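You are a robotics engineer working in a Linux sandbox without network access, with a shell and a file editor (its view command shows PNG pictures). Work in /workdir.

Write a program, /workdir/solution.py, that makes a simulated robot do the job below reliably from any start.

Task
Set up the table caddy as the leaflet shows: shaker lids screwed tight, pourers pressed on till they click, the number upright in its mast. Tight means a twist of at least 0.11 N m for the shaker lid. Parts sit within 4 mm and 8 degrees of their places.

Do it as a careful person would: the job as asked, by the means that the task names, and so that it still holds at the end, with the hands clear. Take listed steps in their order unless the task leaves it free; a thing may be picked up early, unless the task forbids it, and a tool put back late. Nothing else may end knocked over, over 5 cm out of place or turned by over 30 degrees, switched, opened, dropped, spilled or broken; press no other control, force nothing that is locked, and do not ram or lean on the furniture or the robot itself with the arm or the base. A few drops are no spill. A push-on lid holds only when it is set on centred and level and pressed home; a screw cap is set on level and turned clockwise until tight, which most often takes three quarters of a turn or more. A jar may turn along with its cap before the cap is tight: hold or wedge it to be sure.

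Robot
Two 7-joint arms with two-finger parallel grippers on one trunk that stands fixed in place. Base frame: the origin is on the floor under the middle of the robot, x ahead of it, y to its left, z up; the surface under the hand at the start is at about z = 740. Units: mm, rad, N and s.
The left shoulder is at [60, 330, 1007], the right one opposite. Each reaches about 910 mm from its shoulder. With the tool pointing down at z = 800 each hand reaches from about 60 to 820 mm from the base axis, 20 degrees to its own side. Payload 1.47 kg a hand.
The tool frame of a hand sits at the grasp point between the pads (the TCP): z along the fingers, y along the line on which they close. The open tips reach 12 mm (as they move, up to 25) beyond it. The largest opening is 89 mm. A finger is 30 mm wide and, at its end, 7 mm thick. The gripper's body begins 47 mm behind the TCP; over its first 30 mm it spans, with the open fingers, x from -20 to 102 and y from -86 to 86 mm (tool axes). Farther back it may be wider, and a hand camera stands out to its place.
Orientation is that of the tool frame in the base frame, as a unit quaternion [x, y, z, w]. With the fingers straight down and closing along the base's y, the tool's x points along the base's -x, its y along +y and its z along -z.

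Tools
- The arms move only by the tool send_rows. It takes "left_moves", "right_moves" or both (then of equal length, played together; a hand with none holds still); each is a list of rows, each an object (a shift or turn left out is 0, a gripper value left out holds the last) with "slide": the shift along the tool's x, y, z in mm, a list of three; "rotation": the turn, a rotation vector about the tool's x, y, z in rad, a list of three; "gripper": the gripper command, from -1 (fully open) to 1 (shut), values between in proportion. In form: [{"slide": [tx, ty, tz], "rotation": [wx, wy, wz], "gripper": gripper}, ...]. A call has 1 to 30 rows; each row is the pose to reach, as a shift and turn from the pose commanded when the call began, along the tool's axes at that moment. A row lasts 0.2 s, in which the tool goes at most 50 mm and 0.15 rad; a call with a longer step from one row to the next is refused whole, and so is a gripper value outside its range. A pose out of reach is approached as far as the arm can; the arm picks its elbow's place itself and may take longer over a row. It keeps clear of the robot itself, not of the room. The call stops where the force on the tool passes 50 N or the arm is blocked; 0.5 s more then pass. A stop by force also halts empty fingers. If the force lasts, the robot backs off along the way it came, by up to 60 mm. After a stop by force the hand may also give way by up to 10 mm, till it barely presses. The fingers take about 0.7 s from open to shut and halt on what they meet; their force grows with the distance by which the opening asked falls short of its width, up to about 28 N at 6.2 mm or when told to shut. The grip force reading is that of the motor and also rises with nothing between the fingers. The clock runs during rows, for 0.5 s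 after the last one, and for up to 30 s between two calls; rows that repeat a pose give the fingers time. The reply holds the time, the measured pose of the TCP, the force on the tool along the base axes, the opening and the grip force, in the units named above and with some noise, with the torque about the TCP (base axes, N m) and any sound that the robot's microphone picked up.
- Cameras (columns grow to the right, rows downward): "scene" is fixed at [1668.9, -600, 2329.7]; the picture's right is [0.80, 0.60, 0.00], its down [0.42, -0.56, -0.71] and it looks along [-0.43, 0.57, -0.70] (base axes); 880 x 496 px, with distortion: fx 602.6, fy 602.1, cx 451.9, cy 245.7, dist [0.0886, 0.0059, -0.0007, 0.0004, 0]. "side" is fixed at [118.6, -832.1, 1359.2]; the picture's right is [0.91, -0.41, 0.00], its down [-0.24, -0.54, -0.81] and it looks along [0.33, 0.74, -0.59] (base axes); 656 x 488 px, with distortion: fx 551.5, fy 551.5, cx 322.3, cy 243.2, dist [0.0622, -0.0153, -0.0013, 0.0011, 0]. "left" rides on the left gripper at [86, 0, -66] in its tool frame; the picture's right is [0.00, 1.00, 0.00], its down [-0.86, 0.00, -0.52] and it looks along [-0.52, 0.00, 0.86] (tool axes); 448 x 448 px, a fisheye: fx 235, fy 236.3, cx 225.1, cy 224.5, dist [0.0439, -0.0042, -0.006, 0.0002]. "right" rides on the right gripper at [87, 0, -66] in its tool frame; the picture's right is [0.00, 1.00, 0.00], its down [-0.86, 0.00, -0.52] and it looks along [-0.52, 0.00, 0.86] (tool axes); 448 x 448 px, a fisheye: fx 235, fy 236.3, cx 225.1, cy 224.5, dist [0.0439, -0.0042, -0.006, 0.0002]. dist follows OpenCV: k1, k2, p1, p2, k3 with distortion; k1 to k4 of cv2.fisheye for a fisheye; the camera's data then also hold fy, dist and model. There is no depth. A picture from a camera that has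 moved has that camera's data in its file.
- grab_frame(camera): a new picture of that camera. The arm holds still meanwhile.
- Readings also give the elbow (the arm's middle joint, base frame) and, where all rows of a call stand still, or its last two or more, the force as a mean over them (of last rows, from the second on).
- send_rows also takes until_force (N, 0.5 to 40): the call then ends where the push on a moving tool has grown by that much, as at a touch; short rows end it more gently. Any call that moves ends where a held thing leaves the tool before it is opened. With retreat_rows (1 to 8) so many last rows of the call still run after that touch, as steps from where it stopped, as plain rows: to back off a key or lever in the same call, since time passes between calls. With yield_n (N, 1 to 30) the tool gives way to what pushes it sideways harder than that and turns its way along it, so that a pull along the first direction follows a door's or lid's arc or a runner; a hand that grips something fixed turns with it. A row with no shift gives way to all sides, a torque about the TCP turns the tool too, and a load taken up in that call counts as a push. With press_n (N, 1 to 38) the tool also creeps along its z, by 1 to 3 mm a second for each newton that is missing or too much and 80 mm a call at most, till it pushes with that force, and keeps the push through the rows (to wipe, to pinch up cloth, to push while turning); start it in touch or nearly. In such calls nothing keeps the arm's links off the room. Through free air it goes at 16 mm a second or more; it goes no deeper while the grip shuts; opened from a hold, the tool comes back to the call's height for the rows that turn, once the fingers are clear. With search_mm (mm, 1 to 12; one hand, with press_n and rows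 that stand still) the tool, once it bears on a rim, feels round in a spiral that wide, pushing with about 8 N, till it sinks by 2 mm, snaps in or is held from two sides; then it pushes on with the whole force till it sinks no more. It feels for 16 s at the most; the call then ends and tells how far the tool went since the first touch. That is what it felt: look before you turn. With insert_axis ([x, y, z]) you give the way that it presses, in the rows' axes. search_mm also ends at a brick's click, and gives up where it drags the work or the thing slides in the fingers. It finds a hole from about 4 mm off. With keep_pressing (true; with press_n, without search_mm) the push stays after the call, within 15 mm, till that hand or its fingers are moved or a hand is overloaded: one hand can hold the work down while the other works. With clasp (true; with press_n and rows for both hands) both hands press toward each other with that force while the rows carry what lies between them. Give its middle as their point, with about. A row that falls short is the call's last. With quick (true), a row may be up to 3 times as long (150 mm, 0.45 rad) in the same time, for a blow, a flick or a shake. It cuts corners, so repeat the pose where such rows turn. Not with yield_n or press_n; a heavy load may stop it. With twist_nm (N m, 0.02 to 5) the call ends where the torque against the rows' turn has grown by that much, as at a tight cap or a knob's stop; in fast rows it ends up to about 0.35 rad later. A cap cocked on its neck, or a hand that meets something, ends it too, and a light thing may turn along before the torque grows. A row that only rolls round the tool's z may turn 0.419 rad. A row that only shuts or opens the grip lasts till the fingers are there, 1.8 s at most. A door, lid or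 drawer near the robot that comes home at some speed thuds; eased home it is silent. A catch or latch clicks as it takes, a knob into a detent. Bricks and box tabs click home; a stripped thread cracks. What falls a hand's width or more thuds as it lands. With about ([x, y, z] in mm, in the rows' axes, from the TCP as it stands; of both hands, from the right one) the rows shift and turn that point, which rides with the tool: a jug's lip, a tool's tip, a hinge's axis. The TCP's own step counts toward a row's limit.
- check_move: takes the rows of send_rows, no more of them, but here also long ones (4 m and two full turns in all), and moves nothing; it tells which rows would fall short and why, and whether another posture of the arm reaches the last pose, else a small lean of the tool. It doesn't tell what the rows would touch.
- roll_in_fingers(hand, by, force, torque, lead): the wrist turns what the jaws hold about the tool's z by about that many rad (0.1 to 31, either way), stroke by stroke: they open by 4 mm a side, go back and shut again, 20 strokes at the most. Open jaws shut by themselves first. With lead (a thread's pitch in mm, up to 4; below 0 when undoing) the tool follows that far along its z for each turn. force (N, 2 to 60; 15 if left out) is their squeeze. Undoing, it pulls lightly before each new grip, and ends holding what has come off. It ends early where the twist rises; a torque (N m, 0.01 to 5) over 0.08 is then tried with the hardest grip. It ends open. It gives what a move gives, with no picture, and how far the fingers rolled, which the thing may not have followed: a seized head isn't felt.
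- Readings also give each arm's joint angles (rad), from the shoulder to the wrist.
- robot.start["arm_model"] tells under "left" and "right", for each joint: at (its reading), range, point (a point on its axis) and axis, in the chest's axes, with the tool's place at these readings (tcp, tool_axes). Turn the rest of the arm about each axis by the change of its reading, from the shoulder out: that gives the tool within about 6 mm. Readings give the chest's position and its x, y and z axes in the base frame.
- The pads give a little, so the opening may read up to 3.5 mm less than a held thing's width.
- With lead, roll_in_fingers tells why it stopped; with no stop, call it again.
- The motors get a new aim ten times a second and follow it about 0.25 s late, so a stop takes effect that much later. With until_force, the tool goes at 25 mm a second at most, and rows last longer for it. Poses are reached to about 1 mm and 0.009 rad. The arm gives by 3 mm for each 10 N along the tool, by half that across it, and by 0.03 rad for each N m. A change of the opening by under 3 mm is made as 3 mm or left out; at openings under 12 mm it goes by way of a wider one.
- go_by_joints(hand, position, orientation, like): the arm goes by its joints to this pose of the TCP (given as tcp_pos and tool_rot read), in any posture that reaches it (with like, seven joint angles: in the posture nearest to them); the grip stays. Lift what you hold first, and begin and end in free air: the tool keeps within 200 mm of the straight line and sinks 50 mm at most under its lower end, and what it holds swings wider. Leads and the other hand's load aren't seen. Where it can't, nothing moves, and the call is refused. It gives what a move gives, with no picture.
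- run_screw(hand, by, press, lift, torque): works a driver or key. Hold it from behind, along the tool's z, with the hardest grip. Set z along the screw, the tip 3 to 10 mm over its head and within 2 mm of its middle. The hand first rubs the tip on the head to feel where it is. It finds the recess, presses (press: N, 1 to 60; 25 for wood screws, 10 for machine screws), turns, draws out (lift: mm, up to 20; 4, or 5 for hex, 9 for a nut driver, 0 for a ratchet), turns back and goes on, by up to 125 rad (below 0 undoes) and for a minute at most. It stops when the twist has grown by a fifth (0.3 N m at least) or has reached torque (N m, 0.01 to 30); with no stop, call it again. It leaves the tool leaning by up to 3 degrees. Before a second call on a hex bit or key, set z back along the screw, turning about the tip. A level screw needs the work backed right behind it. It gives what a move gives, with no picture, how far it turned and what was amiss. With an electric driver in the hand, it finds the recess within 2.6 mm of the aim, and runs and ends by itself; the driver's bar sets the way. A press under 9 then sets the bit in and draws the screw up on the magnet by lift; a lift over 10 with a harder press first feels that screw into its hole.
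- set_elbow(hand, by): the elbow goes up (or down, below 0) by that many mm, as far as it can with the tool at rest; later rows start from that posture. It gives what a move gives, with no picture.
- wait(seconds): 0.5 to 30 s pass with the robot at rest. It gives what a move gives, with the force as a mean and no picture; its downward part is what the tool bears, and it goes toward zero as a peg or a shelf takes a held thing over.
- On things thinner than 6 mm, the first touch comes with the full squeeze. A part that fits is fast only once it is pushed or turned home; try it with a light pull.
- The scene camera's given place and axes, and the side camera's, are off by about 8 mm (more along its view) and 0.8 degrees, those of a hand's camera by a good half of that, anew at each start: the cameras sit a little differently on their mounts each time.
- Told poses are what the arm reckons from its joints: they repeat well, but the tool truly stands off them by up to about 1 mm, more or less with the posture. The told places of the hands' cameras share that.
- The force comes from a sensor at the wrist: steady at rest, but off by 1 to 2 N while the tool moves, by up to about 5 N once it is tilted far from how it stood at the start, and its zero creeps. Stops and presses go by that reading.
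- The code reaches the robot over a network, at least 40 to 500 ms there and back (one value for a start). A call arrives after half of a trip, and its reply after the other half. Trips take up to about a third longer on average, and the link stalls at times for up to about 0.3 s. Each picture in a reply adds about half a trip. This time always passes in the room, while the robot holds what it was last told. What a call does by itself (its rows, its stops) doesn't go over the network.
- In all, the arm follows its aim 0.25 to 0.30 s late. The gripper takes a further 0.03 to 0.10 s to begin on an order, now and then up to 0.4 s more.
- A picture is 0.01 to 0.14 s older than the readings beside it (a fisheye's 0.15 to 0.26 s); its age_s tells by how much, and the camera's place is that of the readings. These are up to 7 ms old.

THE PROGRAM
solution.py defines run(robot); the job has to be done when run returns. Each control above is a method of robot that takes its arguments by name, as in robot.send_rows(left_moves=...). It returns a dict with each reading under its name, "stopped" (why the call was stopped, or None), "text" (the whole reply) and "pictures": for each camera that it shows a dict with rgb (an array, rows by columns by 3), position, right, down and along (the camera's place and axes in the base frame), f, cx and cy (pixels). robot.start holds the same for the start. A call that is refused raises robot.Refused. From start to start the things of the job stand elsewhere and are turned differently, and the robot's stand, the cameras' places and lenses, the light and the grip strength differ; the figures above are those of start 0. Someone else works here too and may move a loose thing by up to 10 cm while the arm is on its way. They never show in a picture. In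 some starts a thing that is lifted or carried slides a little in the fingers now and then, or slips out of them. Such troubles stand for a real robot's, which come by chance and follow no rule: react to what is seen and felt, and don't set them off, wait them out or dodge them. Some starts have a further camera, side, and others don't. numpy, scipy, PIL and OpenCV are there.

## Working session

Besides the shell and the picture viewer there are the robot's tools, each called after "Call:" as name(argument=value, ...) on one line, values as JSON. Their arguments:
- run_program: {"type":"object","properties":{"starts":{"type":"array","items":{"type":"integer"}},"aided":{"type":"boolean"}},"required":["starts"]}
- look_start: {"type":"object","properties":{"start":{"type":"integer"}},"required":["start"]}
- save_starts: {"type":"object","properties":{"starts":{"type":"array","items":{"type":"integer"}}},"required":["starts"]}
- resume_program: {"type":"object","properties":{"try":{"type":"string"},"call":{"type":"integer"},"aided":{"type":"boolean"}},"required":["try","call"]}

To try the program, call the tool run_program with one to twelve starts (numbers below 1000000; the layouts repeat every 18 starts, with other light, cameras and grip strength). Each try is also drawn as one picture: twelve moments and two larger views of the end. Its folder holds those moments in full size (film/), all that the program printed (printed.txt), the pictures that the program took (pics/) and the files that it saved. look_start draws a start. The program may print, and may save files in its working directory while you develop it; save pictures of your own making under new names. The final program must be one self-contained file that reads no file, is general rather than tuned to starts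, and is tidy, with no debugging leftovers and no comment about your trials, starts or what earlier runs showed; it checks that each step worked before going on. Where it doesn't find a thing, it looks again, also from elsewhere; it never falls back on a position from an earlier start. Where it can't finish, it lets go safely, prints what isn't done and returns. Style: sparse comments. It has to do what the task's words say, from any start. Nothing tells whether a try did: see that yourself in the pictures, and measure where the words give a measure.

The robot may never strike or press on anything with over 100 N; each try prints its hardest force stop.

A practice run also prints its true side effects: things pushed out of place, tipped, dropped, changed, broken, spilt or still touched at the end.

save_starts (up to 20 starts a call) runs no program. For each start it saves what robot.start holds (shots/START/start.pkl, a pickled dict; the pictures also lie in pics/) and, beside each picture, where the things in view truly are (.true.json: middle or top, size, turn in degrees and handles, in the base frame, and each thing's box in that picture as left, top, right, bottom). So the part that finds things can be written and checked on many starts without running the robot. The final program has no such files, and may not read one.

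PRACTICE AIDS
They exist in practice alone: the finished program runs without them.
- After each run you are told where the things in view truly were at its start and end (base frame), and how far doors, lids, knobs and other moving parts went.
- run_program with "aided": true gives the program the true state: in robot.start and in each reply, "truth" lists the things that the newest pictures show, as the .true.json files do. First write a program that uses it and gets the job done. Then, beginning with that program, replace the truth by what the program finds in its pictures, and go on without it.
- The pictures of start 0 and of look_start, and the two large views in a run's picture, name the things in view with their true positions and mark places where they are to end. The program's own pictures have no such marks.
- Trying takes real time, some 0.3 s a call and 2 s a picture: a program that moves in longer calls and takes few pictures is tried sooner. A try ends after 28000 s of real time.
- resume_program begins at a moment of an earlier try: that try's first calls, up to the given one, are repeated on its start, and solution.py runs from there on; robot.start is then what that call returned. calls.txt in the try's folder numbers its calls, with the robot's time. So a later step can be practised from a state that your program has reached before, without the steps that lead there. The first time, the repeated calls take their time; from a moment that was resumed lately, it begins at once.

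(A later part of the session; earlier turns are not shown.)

```bash
cd /workdir && wc -l src/* && cp -r src src_v8 && cat src/10_base.py src/40_hand.py src/50_scene.py
```

```text
   73 src/10_base.py
  139 src/20_view.py
   80 src/25_fit.py
  212 src/30_models.py
  244 src/35_find.py
  280 src/40_hand.py
  196 src/50_scene.py
  159 src/60_plan.py
  242 src/70_moves.py
  324 src/80_job.py
 1949 total
"""Sets up the table caddy: shakers, lids, cruets, pourers, mast and number card.

Lengths are in mm, angles in rad.  A tool pose is (x, y, z, yaw, lean): yaw is the way in which the
hand camera stands out and lean tips the fingers toward that side.  The jaws close level, unless a
sixth value banks the tool.
"""
from dataclasses import dataclass, replace
from itertools import product

import cv2
import numpy as np
from scipy import ndimage
from scipy.optimize import least_squares
from scipy.spatial.transform import Rotation

PI = np.pi
DEG = PI / 180
TABLE = 740.0
COUNTER, BACK = ((190, 980), (-720, 480)), ((480, 1000), (-400, 450))
OPEN = 88.8
UP = np.array([0.0, 0.0, 1.0])
YAWS = np.arange(-180, 180, 10) * DEG


class Trouble(Exception):
    """A step did not work out and may be tried again."""


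class Lost(Trouble):
    def __init__(self, thing):
        super().__init__(f'the {thing.name} is not where it was')


def wrap(angle, period=2 * PI):
    return (angle + period / 2) % period - period / 2


def heading(yaw):
    return np.stack([np.cos(yaw), np.sin(yaw), np.zeros_like(yaw)], -1)


def axes(yaw, lean=0.0, bank=0.0):
    """Tool axes as columns; works on arrays too."""
    yaw, lean, bank = (np.asarray(angle, float)[..., None] for angle in np.broadcast_arrays(yaw, lean, bank))
    ahead, right = heading(yaw[..., 0]), heading(yaw[..., 0] - PI / 2)
    right, up = np.cos(bank) * right - np.sin(bank) * UP, np.cos(bank) * UP + np.sin(bank) * right
    return np.stack([np.cos(lean) * ahead + np.sin(lean) * up, right, np.sin(lean) * ahead - np.cos(lean) * up], -1)


def tool_of(poses):
    return axes(*np.moveaxis(poses[..., 3:], -1, 0))


def angles_of(tool):
    return np.array([np.arctan2(tool[0, 1], -tool[1, 1]), np.arctan2(tool[2, 0], -tool[2, 2]), -np.arcsin(tool[2, 1])])


def spin(yaw):
    return np.stack([heading(yaw), heading(yaw + PI / 2), UP], -1)


def shifted(pose, shift):
    return np.concatenate([pose[..., :3] + shift, pose[..., 3:]], -1)


def raised(pose, by):
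    return shifted(pose, by * UP)


def canted(pose, pivot, way, angle):
    """The pose tipped about a pivot toward a level direction."""
    turn = Rotation.from_rotvec(np.cross(UP, way) * angle).as_matrix()
    return np.r_[pivot + turn @ (pose[:3] - pivot), angles_of(turn @ tool_of(pose))]


# ---------------------------------------------------------------- an arm with its gripper

UPPER_ARM, FOREARM = 297.7, 351.2


def gripper_balls(opening):
    """Centres and radii of balls that cover the gripper, in tool axes."""
    finger = ([(x, 3.7, z, 4) for x in (-11, 0, 11) for z in (-4, -11)] + [(x, 6.5, z, 7) for x in (-8, 8) for z in (-19, -30)]
              + [(x, 12, -42, 12) for x in (-4, 4)] + [(0, 26, -62, 17)])
    body = ([(0, y, -64, 21) for y in (-30, 0, 30)] + [(0, y, -100, 38) for y in (-22, 22)]
            + [(0, 0, z, 46) for z in (-135, -172, -210, -247)] + [(-42, 0, -118, 26)]
            + [(84, y, -66, 21) for y in (-10, 10)] + [(72, 0, -95, 22), (52, 0, -125, 26)])
    return np.array([(x, side * (opening / 2 + y), fingertip(opening) + z, radius)
                     for x, y, z, radius in finger for side in (-1, 1)] + body)


def load_balls(kind, hold):
    """Points that cover a held thing, as balls in tool axes."""
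    points = np.vstack([oblong(2 * length, 2 * width, z, step=12)[:, 0] if radius == 0 else ring(radius, z, step=12)[:, 0]
                        for length, width, radius, low, high in SOLIDS[kind] for z in (low, (low + high) / 2)])
    return np.c_[hold[0] + points @ hold[1].T, np.zeros(len(points))]


def unit(vectors):
    return vectors / (np.linalg.norm(vectors, axis=-1, keepdims=True) + 1e-9)


def dot(a, b):
    return (a * b).sum(-1)


def between(start, end, step=40.0, turn=0.13):
    """Evenly spaced poses after start, up to end."""
    start, end = np.asarray(start, float), np.asarray(end, float)
    count = int(max(np.linalg.norm(end[:3] - start[:3]) / step, np.linalg.norm(end[3:] - start[3:]) / turn)) + 1
    return list(np.linspace(start, end, count + 1)[1:])


class Hand:
    def __init__(self, robot, name):
        self.robot, self.name, self.reply = robot, name, robot.start
        self.side = 1 if name == 'left' else -1
        self.shoulder = np.array(robot.start['chest position']) + [60, 330 * self.side, 0]
        self.mount, self.tint = np.zeros(6), None
        self.held, self.hold, self.first_hold, self.picked = None, None, None, None
        self.aim, self.clicks, self.misses = (self.tcp, self.tool), 0, []

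    def reading(self, key):
        return np.array(self.reply[f'{self.name}_{key}'], float)

    @property
    def tcp(self):
        return self.reading('tcp_pos')

    @property
    def tool(self):
        return Rotation.from_quat(self.reading('tool_rot')).as_matrix()

    @property
    def opening(self):
        return float(np.clip(self.reading('grip_width'), 0, OPEN))

    @property
    def force(self):
        return self.reading('mean force' if f'{self.name}_mean force' in self.reply else 'ft_force')

    @property
    def wrench(self):
        return np.r_[self.force, self.reading('wrist_torque')]

    @property
    def pose(self):
        return np.r_[self.tcp, angles_of(self.tool)[:2]]

    @property
    def roll(self):
        return self.side * self.reading('joint angles')[6]

    def rows(self, poses):
        origin, tool = self.aim
        rows, last = [], np.zeros(3)
        for pose in poses:
            turn = Rotation.from_matrix(tool.T @ tool_of(pose)).as_rotvec()
            last = min(turn, turn - 2 * PI * unit(turn), key=lambda vector: np.linalg.norm(vector - last))
            rows.append({'slide': ((pose[:3] - origin) @ tool).tolist(), 'rotation': last.tolist()})
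        return rows

    def call(self, rows, **options):
        origin, tool = self.aim
        if 'slide' in rows[-1]:
            origin, tool = origin + tool @ rows[-1]['slide'], tool @ Rotation.from_rotvec(rows[-1]['rotation']).as_matrix()
        reply = self.robot.send_rows(**{f'{self.name}_moves': rows}, **options)
        return self.take_in(reply, None if 'press_n' in options else (origin, tool))

    def swing(self, pose):
        """Goes by the joints to a pose nearby, so that the elbow stays up and the shoulder does not wind."""
        _, bend, roll, forearm = self.posture(pose)
        wrist, tool = forearm[0] - self.shoulder, tool_of(pose)
        elbow = wrist + FOREARM * unit(forearm[1] - forearm[0])
        like = np.array([-self.side * np.arctan2(wrist[1], wrist[0]), np.arctan2(elbow[:2] @ unit(wrist[:2]), elbow[2]) - 0.18, 0,
                         np.arccos(0.999 * unit(elbow) @ unit(wrist - elbow)) + 0.45, 0, bend, self.side * roll])
        try:
            reply = self.robot.go_by_joints(hand=self.name, position=pose[:3].tolist(), like=like.tolist(),
                                            orientation=Rotation.from_matrix(tool).as_quat().tolist())
        except self.robot.Refused:
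            return self.line_to(pose)
        return self.take_in(reply, (pose[:3], tool))

    def take_in(self, reply, aim):
        """Notes the outcome of a move; returns why it was stopped, if it was."""
        self.reply, stopped = reply, reply['stopped'] or ''
        short = stopped or any('out of reach' in key for key in reply)
        self.aim = aim if aim and not short else (self.tcp, self.tool)
        self.clicks += 'snap' in str(self.reply.get('heard'))
        if self.held:
            thing = self.held
            thing.position, thing.frame = self.tcp + self.tool @ self.hold[0], self.tool @ self.hold[1]
            if 'left the tool' in stopped:
                self.reply = self.robot.wait(seconds=1)
            if self.opening < 1:
                self.held = None
                raise Trouble(f'the {thing.name} slipped out of the hand')
        return stopped

    def follow(self, poses, **options):
        for first in range(0, len(poses), 20):
            part = list(poses[first:first + 20])
            stopped = self.call(self.rows(part + part[-1:] * 2), **options)
            if stopped:
                return stopped
            if np.linalg.norm(self.aim[0] - part[-1][:3]) > 8 or np.abs(self.aim[1] - tool_of(part[-1])).max() > 0.08:
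                return 'out of reach'
        return None

    def near(self, pose):
        """The present pose, with its yaw counted from the side of this one."""
        here = self.pose
        here[3] = pose[3] + wrap(here[3] - pose[3])
        return here

    def line_to(self, pose, step=30.0, **options):
        return self.follow(between(self.near(pose), pose, step), **options)

    def expect_free(self, stopped, goal):
        if stopped:
            self.misses.append(goal)
            raise Trouble(f'the {self.name} hand was stopped: {stopped}')

    def move(self, pose, step=30.0, **options):
        self.expect_free(self.line_to(pose, step, **options), pose)

    def grip(self, opening):
        self.call([{'gripper': 1 - 2 * opening / OPEN}])
        if abs(self.opening - opening) > 2:
            self.call([{}] * 2)

    def search(self):
        """Feels round for the hole on whose rim the held thing stands."""
        self.call([{}] * 3, press_n=6, search_mm=4, insert_axis=(-UP @ self.tool).tolist())
        self.line_to(raised(self.pose, -3), 0.7, until_force=1)

    def look(self):
        if np.linalg.norm(self.aim[0] - self.tcp) > 1.2:
            self.aim = self.tcp, self.tool
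        view = View(self.robot.grab_frame(camera=self.name)['pictures'][self.name], self.tcp, self.tool, self.opening, self.mount)
        view.balance(np.median(unit(view.counter_colours()), 0) if self.tint is None else self.tint)
        return view

    def calibrate(self, views):
        tint = np.median(unit(np.vstack([view.counter_colours() for view in views])), 0)
        for view in views:
            view.balance(tint)
        self.mount, self.tint = calibrate(views), tint

    def posture(self, poses):
        """With the elbow up: the room to spare toward full reach and toward both shoulders, the bend of the wrist,
        the roll of the last joint and balls along the forearm."""
        tool = tool_of(poses)
        along = tool[..., 2]
        flange = poses[..., :3] - 247 * along - self.shoulder
        outward = unit(flange - dot(flange, along)[..., None] * along)
        wrist = flange - 76 * outward
        stretch = np.linalg.norm(wrist, axis=-1)
        corner = np.arccos(np.clip((stretch ** 2 + FOREARM ** 2 - UPPER_ARM ** 2) / (2 * FOREARM * stretch), -1, 1))
        bend = np.arctan2(-dot(wrist, along), dot(wrist, outward)) + 77.25 * DEG - corner
        roll = np.arctan2(dot(outward, tool[..., 1]), dot(outward, tool[..., 0]))
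        back = unit(-wrist)
        forearm = np.cos(corner)[..., None] * back + np.sin(corner)[..., None] * unit(UP - back[..., 2:] * back)
        apart = np.hypot(flange[..., 0], flange[..., 1] + 660 * self.side)
        spare = np.min([UPPER_ARM + FOREARM - stretch, stretch - 163, apart - 195], 0)
        return spare, bend, roll, self.shoulder + wrist[..., None, :] + forearm[..., None, :] * [[0], [70], [140]]

    def strain(self, poses):
        """How awkward poses are for the arm, or near to one that failed; infinite where they are out of its reach."""
        spare, bend, roll, _ = self.posture(poses)
        cost = (3 * np.exp(-np.maximum(spare, 0) / 25) + 6 * np.maximum(0.65 - bend, 0) + 3 * np.maximum(bend - 2.1, 0)
                + 1.5 * np.maximum(np.abs(roll) - 1.6, 0) ** 2)
        for miss in self.misses:
            off = poses[..., :5] - miss
            off = np.concatenate([off[..., :3] / 60, wrap(off[..., 3:]) / (0.7, 0.35)], -1)
            cost = cost + 4 * np.exp(-dot(off, off))
        return np.where((spare > 6) & (bend > 0.25) & (bend < 2.7) & (np.abs(roll) < 2.8), cost, np.inf)

    def gaps(self, poses, things, opening, load=None):
        """For each pose, how far the hand and its load stay from each thing and, last, from the counter."""
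        balls = gripper_balls(opening) if load is None else np.vstack([gripper_balls(opening), load])
        centres = poses[..., None, :3] + np.einsum('...ij,nj->...ni', tool_of(poses), balls[:, :3])
        centres = np.concatenate([centres, self.posture(poses)[3]], -2).astype(np.float32)
        radii = np.r_[balls[:, 3], 55, 55, 55]
        return np.stack([(thing.distance(centres) - radii).min(-1) for thing in things]
                        + [(centres[..., 2] - radii).min(-1) - TABLE], -1)

    def routes(self, start, goal, things, opening, load, margin, roll=None):
        """Ways from start to goal that rise over all things in between, the best first."""
        found, least = [], min(self.posture(start)[0] - 5, 0)
        roll = self.posture(start)[2] if roll is None else roll
        for turn, level in product((0, -2 * PI, 2 * PI), (False, True)):
            end = np.r_[goal[:3], start[3] + wrap(goal[3] - start[3]) + turn, goal[4]]
            stops = [start, end]
            if level:
                stops[1:1] = [np.r_[0.8 * a[:3] + 0.2 * b[:3], a[3], 0] for a, b in ((start, end), (end, start))]
            straight = np.array([start] + [pose for a, b in zip(stops, stops[1:]) for pose in between(a, b, 28)])
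            share = np.linspace(0, 1, len(straight))
            for pull in (0, 70, 150, 240):
                path = straight - np.outer(np.sin(PI * share) * pull, [1, 0, 0, 0, 0])
                rolls = np.unwrap(self.posture(path)[2])
                rolls += roll + wrap(rolls[0] - roll) - rolls[0]
                if np.abs(rolls).max() > max(2.9, abs(rolls[0]) + 0.05) or path[:, 0].min() < min(start[0], goal[0], 280) - 1:
                    continue
                lifts = np.arange(0, 300, 12.0)
                tight = self.gaps(path[:, None] + np.outer(lifts, [0, 0, 1, 0, 0]), things, opening, load).min(-1) < margin
                floor = path[:, 2] + np.where(tight, lifts + 12, 0).max(1)
                floor = (floor - 14 * np.maximum(np.abs(share - share[:, None]) * (len(share) - 1) - 2, 0)).max(1)
                path[:, 2] = np.minimum(np.maximum.accumulate(floor), np.maximum.accumulate(floor[::-1])[::-1])
                spare, bend, _, _ = self.posture(path)
                if not tight[:, -1].any() and spare.min() > least and bend.min() > min(0.15, bend[0] - 0.02):
                    strain = 60 * np.exp(-spare.min() / 20) + 60 * max(0.4 - bend.min(), 0)
                    found.append((path[:, 2].mean() + 0.25 * pull + 20 * level + strain, path))
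                    if path[:, 2].max() < max(start[2], goal[2]) + 60 and strain < 14:
                        break
        return [path for _, path in sorted(found, key=lambda entry: entry[0])]

    def route(self, goal, things, load):
        for margin in 32 if self.held else 40, 22, 14:
            paths = self.routes(self.pose, goal, things, self.opening, load, margin, self.roll)
            if paths:
                return paths[0]
        return None

    def back_out(self, things, load):
        """Goes to a pose nearby from which the arm can rise freely."""
        start = self.pose
        ends = np.array([shifted(start, far * heading(way) + up * UP) + [0, 0, 0, 0, lean]
                         for far, way, up, lean in product((50, 120), YAWS[::3], (0, 50), (0, -start[4]))])
        lines = np.linspace(start, ends, 7, axis=1)
        room = self.gaps(lines, things, self.opening, load).min(-1)
        costs = self.strain(lines[:, -1]) + self.strain(raised(lines[:, -1], 120)) - np.minimum(room[:, -1], 30) / 10
        costs[room[:, 1:].min(1) < min(room[0, 0], 10) - 1] = np.inf
        if np.isfinite(costs).any():
            self.line_to(ends[costs.argmin()], 10, until_force=12)

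    def travel(self, goal, things):
        """Goes to a pose: straight up, across above everything on the way, and straight down."""
        load = load_balls(self.held.kind, self.hold) if self.held else None
        path = self.route(goal, things, load)
        if path is None:
            self.back_out(things, load)
            path = self.route(goal, things, load)
        if path is None:
            self.misses.append(goal)
            raise Trouble(f'the {self.name} hand has no way there')
        if path[0, 2] > self.tcp[2] + 4:
            stopped = self.line_to(path[0])
            self.expect_free(self.swing(path[0]) if stopped == 'out of reach' else stopped, goal)
        for leg in np.array_split(path[1:], (len(path) + 3) // 5):
            self.expect_free(self.swing(leg[-1]), goal)
        if path[-1, 2] > goal[2] + 1:
            self.move(goal, 30 if path[-1, 2] > goal[2] + 150 else 5, until_force=12)


# ---------------------------------------------------------------- what stands where

PARTS = {'shaker': SHAKERS, 'cruet': CRUETS, 'mast': ['mast'], 'card': ['card'], 'lid': ['lid'] * 3, 'pourer': ['pourer'] * 2}
SURE = {'caddy': 0.5, 'holder': 0.33, 'shaker': 0.36, 'cruet': 0.36, 'lid': 0.4, 'pourer': 0.42, 'mast': 0.36, 'card': 0.36}
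PLAIN, LIKELY, SEATED = 0.48, 0.33, 0.3
FROM_CORNER = {'shelf': (810, 550, 0), 'cabinet': (-220, -370, 0)}
WORK_AREA = 490, 1000
HOLDER_PLAY = 8.5 * DEG


class Scene:
    def __init__(self, things=()):
        self.things = list(things)
        self.corner = None

    def get(self, name):
        return next((thing for thing in self.things if thing.name == name), None)

    def loose(self, kind):
        return [thing for thing in self.things if thing.kind == kind and thing.base is None]

    def on(self, base):
        return [thing for thing in self.things if thing.base is base]

    def but(self, *these):
        return [thing for thing in self.things if thing not in these]

    def shift(self, thing, position, frame):
        """Moves a thing along with all that rests in it."""
        turn = frame @ thing.frame.T
        for other in self.on(thing):
            self.shift(other, position + turn @ (other.position - thing.position), turn @ other.frame)
        thing.position, thing.frame = position, frame

    def inland(self, points):
        """How far points lie within this job's part of the counter."""
        offset = (points - self.corner)[..., :2]
        return np.minimum(offset, WORK_AREA - offset).min(-1)

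    def taken(self, *but):
        def test(points):
            low = points * [1, 1, 0] + (TABLE + 10) * UP
            return np.any([thing.distance(low) < 8 for thing in self.but(*but)], 0) | (self.inland(low) < -5)
        return test

    def hidden(self, thing):
        """A test for the points of a thing that others cover in a picture."""
        def test(points, view):
            rays = points[:, None] + unit(view.eye - points)[:, None] * np.arange(8, 190, 4.0)[:, None]
            covered = np.zeros(len(points), bool)
            for other in self.but(thing):
                if other.distance(rays[::6, ::4]).min() < 30:
                    covered |= (other.distance(rays) < 1.5).any(1)
            return covered
        return test

    def track(self, thing, views, span, yaw=0.0, start=None):
        """Fits a thing near where it is taken to be; span gives the shifts and turns allowed, in level axes with this yaw."""
        ways, basis, start = np.flatnonzero(span), spin(yaw), start or thing
        pivot = start.position + start.frame[:, 2] * GRIP_HEIGHT.get(thing.kind, 0)

        def pose(values):
            six = np.zeros(6)
            six[ways] = values
            turn = Rotation.from_rotvec(basis @ six[3:]).as_matrix()
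            return pivot + basis @ six[:3] + turn @ (start.position - pivot), turn @ start.frame

        span = (np.array(span) * [1, 1, 1, DEG, DEG, DEG])[ways]
        if thing.kind == 'lid' and not thing.pitch and ways[-1] == 5:
            return fit_lid(views, pose, np.zeros(len(ways) - 1), span[:-1], self.hidden(thing))
        return fit(views, shape_of(thing.kind, thing.pitch), pose, np.zeros(len(ways)), span, self.hidden(thing))

    def locate(self, thing, views, reach):
        """Fits a thing within reach of its place; along a slot, the slot tells that better than a picture."""
        turn = 12 if thing.lying else 0 if thing.pitch or thing.kind in (*JARS, 'pourer') else 6 if thing.kind in PARTS else 4
        along = not (thing.kind in FLAT and thing.base)
        rough = self.track(thing, views, (reach * along, reach, 0, 0, 0, turn), thing.yaw)
        # Leaving the height free takes up what is left of the camera's error.
        fine = 2.5 * along, 2.5, 2.5, 0, 0, turn / 6
        fits = [self.track(thing, views, fine, thing.yaw, start) for start in (thing, rough)]
        return replace(max(fits, key=score_of), seen=fits[0].seen)

    def measure(self, thing, views, reach=12, lenient=False):
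        """Corrects a thing's place, unless too little of it is in sight."""
        found = self.locate(thing, views, reach)
        if found.seen < 0.1:
            return
        lenient = lenient or np.linalg.norm((found.position - thing.position)[:2]) < 2.5
        if found.score < SURE[thing.kind] * (0.75 if lenient else 1):
            raise Lost(thing)
        self.shift(thing, np.r_[found.position[:2], thing.position[2]], found.frame)

    def tipped_over(self, pourer, view):
        """Whether a lying pourer is in the other of its two rests."""
        place = np.r_[pourer.point(z=GRIP_HEIGHT['pourer'])[:2], pourer.yaw]
        other = Thing('pourer', 'pourer', *resting('pourer', 115 if pourer.pitch == 90 else 90)(place))
        return Scene(self.but(pourer)).locate(other, [view], 12).score > self.locate(pourer, [view], 3).score + 0.03

    def still_there(self, thing, view):
        try:
            self.measure(thing, [view])
        except Lost:
            return False
        return True

    def measure_held(self, hand, view, doubt=0.0):
        """Finds how the held thing lies in the fingers; a slide has to fit better than none by the doubt."""
        thing, yaw, fits = hand.held, hand.pose[3], []
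        unslid = replace(thing, position=hand.tcp + hand.tool @ hand.first_hold[0], frame=hand.tool @ hand.first_hold[1])
        from_above = abs(unit(unslid.position - view.eye)[2]) > 0.4
        in_depth = from_above and thing.kind not in FLAT
        for drop, tip, reach in [(0, 0, 0.2), *product((-7, 7, 22), (0, 8), [1])]:
            start = replace(unslid, position=unslid.position - drop * UP)
            rough = self.track(thing, [view], np.multiply(reach, (6 * in_depth, 0, 8, 0, tip, 0)), yaw, start)
            found = self.track(thing, [view], (1.5 * in_depth, 2 * from_above, 1.5, 0, tip / 4, 0), yaw, rough)
            fits.append((found.score - doubt * bool(drop) - 0.1 * bool(tip) - 0.04 * (drop > 15), found))
        _, found = max(fits, key=lambda entry: entry[0])
        if max(found.score for _, found in fits) < SURE[thing.kind] - 0.06:
            raise Trouble(f'the {thing.name} is not seen well in the hand')
        thing.position, thing.frame = found.position, found.frame
        hand.hold = (thing.position - hand.tcp) @ hand.tool, hand.tool.T @ thing.frame

    def put(self, name, found):
        if not self.get(name):
            self.things.append(Thing(name, name, found.position, found.frame))
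        self.shift(self.get(name), found.position, found.frame)

    def shown(self, thing, views):
        """How well the pictures show a thing in its seat."""
        near = nearest_views(views, thing.point(z=GRIP_HEIGHT[thing.kind]), 4)
        turn = 0 if thing.kind in (*JARS, 'pourer') else 4
        found = self.track(thing, near, (4, 4, 4 * (thing.kind == 'lid'), 0, 0, turn))
        return found.score - 0.1 * (thing.kind == 'card' and len(views) > 1 and not name_of(views, found, 'card'))

    def in_seats(self, name, kind, views):
        """A part as it would sit in each of its empty seats, with how well that fits; an empty well looks a bit like a jar."""
        for base, foot in SEATS[name].items():
            base = self.get(base)
            if base and name not in [thing.name for thing in self.on(base)] and base.base is not self.get('holder'):
                for tilt in product((0, -HOLDER_PLAY, HOLDER_PLAY) if base.kind == 'holder' else [0], repeat=2):
                    thing = Thing(name, kind, base.point(*foot), base.frame @ Rotation.from_rotvec([*tilt, 0]).as_matrix(), base)
                    yield self.shown(thing, views) - 0.1 * (kind in JARS) - 0.06 * any(tilt), thing

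    def lacking(self):
        names = [name for names in PARTS.values() for name in names]
        for thing in self.things:
            if thing.kind in PARTS:
                names.remove(thing.name)
        return names

    def accept(self, options, least):
        """Adds the best of these scored things, as far as they are lacking and their place is free."""
        for score, thing in sorted(options, key=lambda option: -option[0]):
            if score > least and thing.name in self.lacking() and thing not in self.things:
                if thing.base or not self.taken()(thing.point(z=GRIP_HEIGHT[thing.kind])):
                    self.things.append(thing)

    def take_stock(self, views, caddy):
        """Finds all things anew: first those that are plain to see, then the doubtful and, on a later look, the fallen."""
        later = bool(self.things)
        self.things = [thing for thing in self.things if thing.seated or thing.kind not in PARTS]
        self.put('caddy', caddy)
        if not later:
            self.corner = find_corner(views)
            self.things += [Thing(name, name, self.corner + place, np.eye(3)) for name, place in FROM_CORNER.items()]
            self.put('leaflet', find_leaflet(views))
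        self.put('holder', find_holder(views, self.taken(self.get('holder')), self.get('holder')))
        for thing in sorted(self.things, key=lambda thing: -thing.position[2]):
            if thing.base and not thing.base.closed and not self.on(thing) and self.shown(thing, views) < SEATED:
                self.things.remove(thing)

        def search(finder, kind):
            return [(found.score, Thing(name, kind, found.position, found.frame))
                    for name, found in finder(views, kind, self.taken())]

        options = {kind: [] for kind in PARTS}
        for least, (kind, names) in product((PLAIN, LIKELY), PARTS.items()):
            wanted = set(names) & set(self.lacking())
            if wanted and least == PLAIN:
                options[kind] += [] if kind in FLAT else search(find_loose, kind)
                options[kind] += [option for name in wanted for option in self.in_seats(name, kind, views)]
            elif wanted and later and kind != 'pourer':
                options[kind] += search(find_fallen, kind)
            self.accept(options[kind], least)

    def free_spots(self, thing, near):
        """Roomy places on the counter, spread out, near a point."""
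        spots = self.corner + [(x, y, 0) for x in range(70, 400, 35) for y in range(70, 850, 35)]
        room = np.min([other.distance(spots + 12 * UP) for other in self.but(thing)], 0)
        chosen = []
        for index in np.argsort(np.linalg.norm(spots - near, axis=1) / 8 - np.minimum(room, 100)):
            if room[index] > 42 and len(chosen) < 12 and all(np.linalg.norm(spots[index] - spot) > 60 for spot in chosen):
                chosen.append(spots[index])
        return chosen
```

```bash
cd /workdir && cat src/70_moves.py
```

```text
# ---------------------------------------------------------------- looking, fetching and bringing

class Worker:
    def __init__(self, robot):
        self.hands = [Hand(robot, 'left'), Hand(robot, 'right')]
        self.scene = Scene()

    def obstacles(self, hand, *but):
        other = self.hands[hand is self.hands[0]]
        return self.scene.but(hand.held, *but) + [Thing('hand', 'hand', other.tcp, np.eye(3))]

    def go(self, hand, pose):
        hand.travel(np.array(pose, float), self.obstacles(hand))

    def park(self, hand):
        rest = np.array([310, 450 * hand.side, 1050, 50 * DEG * hand.side, 0])
        if np.linalg.norm(hand.tcp - rest[:3]) > 30:
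            self.go(hand, rest)

    def use(self, hand):
        self.park(self.hands[hand is self.hands[0]])

    def survey(self, attempt):
        """Looks over the counter with both hands, calibrates their cameras on the caddy and finds all things."""
        scout, before = self.hands[0], self.scene.get('caddy')
        self.use(scout)
        self.go(scout, (520, 0, 1060, 0, 10 * DEG))
        scout.grip(OPEN)
        x, y = np.clip(find_caddy([scout.look()], before)[:2], (430, -100), (640, 100))
        views, vary = [], (attempt + 1) % 3 - 1
        for hand in self.hands:
            self.use(hand)
            hand.grip(OPEN)
            side, out, seen = hand.side, 40 - 40 * hand.side, []
            for ahead, aside, z, yaw, lean in (
                    (-70, y * side, 985, 0, 10), (-40, 60, 1030, -30, 15), (-40, 130 + out, 1000, -100, 10),
                    (-30, 250 + out, 1030, 0, 20), (-40, 220 + out, 1000, 80, 10), (-80, 280 + out, 1010, 135, 0)):
                yaw = (yaw - 15 * abs(vary)) * side
                self.go(hand, (x + ahead - 30 * abs(vary), (aside + 45 * vary) * side, z, yaw * DEG, lean * DEG))
                seen.append(hand.look())
            if hand.tint is None:
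                hand.calibrate(seen)
            views += seen
        caddy = fit(views, caddy_shape, standing(TABLE), find_caddy(views, before), (6, 6, 3 * DEG))
        self.scene.take_stock(views, caddy)
        if self.scene.lacking():
            raise Trouble('not found: ' + ', '.join(self.scene.lacking()))

    def follow_caddy(self, hand):
        """Finds the caddy again after it was moved, without putting the load down."""
        caddy, views = self.scene.get('caddy'), []
        hand.line_to(raised(hand.pose, 100), 20)
        for aside in -50, 50:
            self.go(hand, (min(caddy.position[0] - 50, 520), caddy.position[1] + aside, 1000, 0, 10 * DEG))
            views.append(hand.look())
        found = fit(views, caddy_shape, standing(TABLE), find_caddy(views, caddy), (6, 6, 3 * DEG))
        if found.score < SURE['caddy']:
            raise Lost(caddy)
        self.scene.put('caddy', found)

    def works(self, move, goal):
        """Whether the arm has a way for the whole of a move."""
        hand, thing = move.hand, move.thing
        pick = grasp(thing, move.yaw, move.lean)
        hover, hold = raised(pick, HOVER[thing.kind]), hold_of(thing, pick)
        end = goal.pose(hold, move.set_yaw)
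        there = hand.routes(hand.pose, hover, self.obstacles(hand), thing.jaws, None, 22, hand.roll)
        on = hand.routes(hover, goal.lookout(end), self.obstacles(hand, thing), thing.width, load_balls(thing.kind, hold), 14)
        return bool(there and on)

    def choose(self, things, goal, limit=np.inf):
        found = [move for thing in things for move in moves(self.hands, thing, goal, self.scene.but(thing)) if move.cost < limit]
        found = sorted(found, key=lambda move: move.cost)[:12]
        for move in found:
            self.use(move.hand)
            if self.works(move, goal):
                return move
        for move in found[:1]:
            move.hand.misses.append(grasp(move.thing, move.yaw, move.lean))
        return None

    def stopovers(self, thing, goal):
        """Places on the counter from which a thing can be taken to its goal, as goals, the best first."""
        pitch = 90 if thing.pitch and (thing.kind == 'pourer' or not goal.base) else 0
        yaws = np.arange(0, 360, 40) * DEG if pitch or thing.kind in FLAT else [0.0]
        others, options = self.scene.but(thing), []
        for spot, yaw in product(self.scene.free_spots(thing, goal.place), yaws):
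            there = Thing(thing.name, thing.kind, *resting(thing.kind, pitch)(np.r_[spot[:2], yaw]))
            onward = moves(self.hands, there, goal, others)
            if onward and min(other.distance(there.position) for other in others) > 30:
                stop = Goal(there.position, turns=(yaw,) * (len(yaws) > 1), pitch=pitch)
                options.append((onward[0].cost + np.linalg.norm((spot - thing.position)[:2]) / 200, stop))
        return [stop for _, stop in sorted(options, key=lambda option: option[0])]

    def restage(self, thing, goal):
        """Lays a thing where it can be taken to the goal or, failing that, to such a place; returns whether it did."""
        stops = self.stopovers(thing, goal)[:16] if thing.pitch or thing.kind not in FLAT else []
        for stop in stops:
            move = self.choose([thing], stop, 9)
            if move:
                self.take(move)
                self.put_down(move.hand, stop, move.set_yaw)
                return True
        return bool(thing.pitch and stops and not stops[0].pitch) and self.restage(thing, stops[0])

    def shift_clear(self, thing):
        """Lifts a fallen thing to a roomier place, as it lies; returns whether it did."""
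        for spot in self.scene.free_spots(thing, thing.position) if thing.pitch else []:
            stop = Goal(spot + RESTS[thing.kind][thing.pitch] * UP, pitch=thing.pitch)
            move = np.linalg.norm(spot - thing.position) > 50 and self.choose([thing], stop)
            if move:
                self.take(move)
                self.put_down(move.hand, stop, move.set_yaw)
                return True
        return False

    def push_clear(self, thing):
        for _, hand, start, end in pushes(self.hands, thing, self.scene.but(thing), self.scene.inland)[:12]:
            self.use(hand)
            hand.grip(0)
            if hand.route(raised(start, 50), self.obstacles(hand), None) is not None:
                self.go(hand, raised(start, 50))
                hand.move(start, 4, until_force=5)
                if hand.line_to(end, 4, until_force=5):
                    hand.misses.append(start)
                hand.line_to(shifted(hand.pose, 8 * unit(start[:3] - end[:3])))
                return

    def fetch(self, things, goal):
        """Picks up one of these things so that it can go to the goal, laying it elsewhere first if need be."""
        for hand in self.hands:
            if hand.held in things:
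                return Move(0, hand.held, hand, *hand.pose[3:], hand.pose[3])
        move = self.choose(things, goal, 7)
        for _ in range(4):
            if not move:
                things = sorted(things, key=lambda thing: thing.pitch)
                moved = any(self.restage(thing, goal) for thing in things)
                move = self.choose(things, goal)
                if not (move or moved or self.shift_clear(things[0])):
                    break
        if not move:
            if not things[0].base:
                self.push_clear(things[0])
            raise Trouble(f'no grasp takes the {things[0].name} to its place')
        self.take(move)
        return move

    def take(self, move):
        self.seize(move)
        move.thing.base = None
        move.hand.move(raised(move.hand.pose, 28), 12)

    def seize(self, move):
        hand, thing, kind = move.hand, move.thing, move.thing.kind
        directed = thing.lying or kind in FLAT
        yaw = move.yaw - directed * thing.yaw

        def pose():
            return grasp(thing, yaw + directed * thing.yaw, move.lean)

        hand.grip(thing.jaws)
        self.go(hand, raised(pose(), HOVER[kind]))
        view = hand.look()
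        if thing.base:
            self.scene.measure(thing.base.base or thing.base, [view])
        self.scene.measure(thing, [view], 4 if thing.base else 12)
        if kind == 'pourer' and thing.lying and self.scene.tipped_over(thing, view):
            raise Lost(thing)
        hand.move(raised(pose(), HOVER[kind] - 12))
        try:
            if hand.line_to(pose(), 5, until_force=8) and hand.tcp[2] > pose()[2] + 2.5:
                raise Lost(thing)
            self.scene.measure(thing, [hand.look()], 5, lenient=True)
            hand.call([{'gripper': 1}])
            if not -3.8 < hand.opening - thing.width < 2 or hand.opening < 1:
                raise Lost(thing)
        except Lost:
            hand.misses.append(pose())
            hand.grip(thing.jaws)
            hand.move(raised(hand.pose, HOVER[kind]))
            raise
        position, frame = hold_of(thing, hand.pose)
        grip = position + GRIP_HEIGHT[kind] * frame[:, 2]
        if directed:
            across = frame[:, 0 if thing.lying else 1]
            frame = Rotation.align_vectors([across * [0, 1, 0]], [across])[0].as_matrix() @ frame
        hand.held, hand.picked = thing, hand.pose
        hand.hold = hand.first_hold = grip * [1, 0, 1] - GRIP_HEIGHT[kind] * frame[:, 2], frame

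    def bring(self, hand, goal, yaw, doubt):
        """Carries the held thing to just above its seat; returns the tool's pose at the seat."""
        caddy = self.scene.get('caddy')
        for _ in range(5):
            yaws = goal.yaws(hand.hold)
            costs = set_costs(hand, hand.opening, hand.hold, goal, self.obstacles(hand)) + np.abs(wrap(yaws - yaw))
            if not np.isfinite(costs).any():
                raise Trouble(f'the {hand.held.name} cannot be set down as it is held')
            yaw = yaws[costs.argmin()]
            planned = goal.pose(hand.hold, yaw)
            self.go(hand, goal.lookout(planned))
            view = hand.look()
            self.scene.measure_held(hand, view, doubt)
            if not self.scene.still_there(caddy, view):
                self.follow_caddy(hand)
                continue
            if goal.base is not caddy:
                self.scene.measure(goal.base, [view], 5)
            yaws = goal.yaws(hand.hold)
            pose = goal.pose(hand.hold, yaws[np.abs(wrap(yaws - yaw)).argmin()])
            if np.linalg.norm(pose[:3] - planned[:3]) < 8:
                hand.move(raised(pose, goal.rise), 15)
                return pose
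        raise Trouble(f'the place for the {hand.held.name} does not keep still')

    def let_go(self, hand, base, press=0.0):
        thing, hand.held = hand.held, None
        thing.base = base
        hand.follow([raised(hand.pose, -press)])
        hand.grip(min(hand.opening + 14, OPEN))
        hand.move(raised(hand.pose, HOVER[thing.kind]), 15)
        return thing

    def put_down(self, hand, goal, yaw):
        # A lying cap that meets the counter with its open end first rocks over onto its top.
        pose = replace(goal, pitch=goal.pitch + 2.5 * (goal.pitch == 90)).pose(hand.hold, yaw)
        self.go(hand, raised(pose, 30))
        hand.line_to(raised(pose, -4), 2.5, until_force=3)
        thing = self.let_go(hand, None, 1.5)
        grip = thing.point(z=GRIP_HEIGHT[thing.kind])
        thing.position, thing.frame = resting(thing.kind, goal.pitch)(np.r_[grip[:2], thing.yaw])

    def put_back(self, hand):
        """Sets the held thing down where it was picked up, by feel."""
        self.use(hand)
        self.go(hand, raised(hand.picked, 50))
        hand.line_to(raised(hand.picked, -3), 3, until_force=3)
        if hand.held.kind in FLAT and hand.tcp[2] > hand.picked[2] + 8:
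            hand.search()
        self.let_go(hand, None)
```

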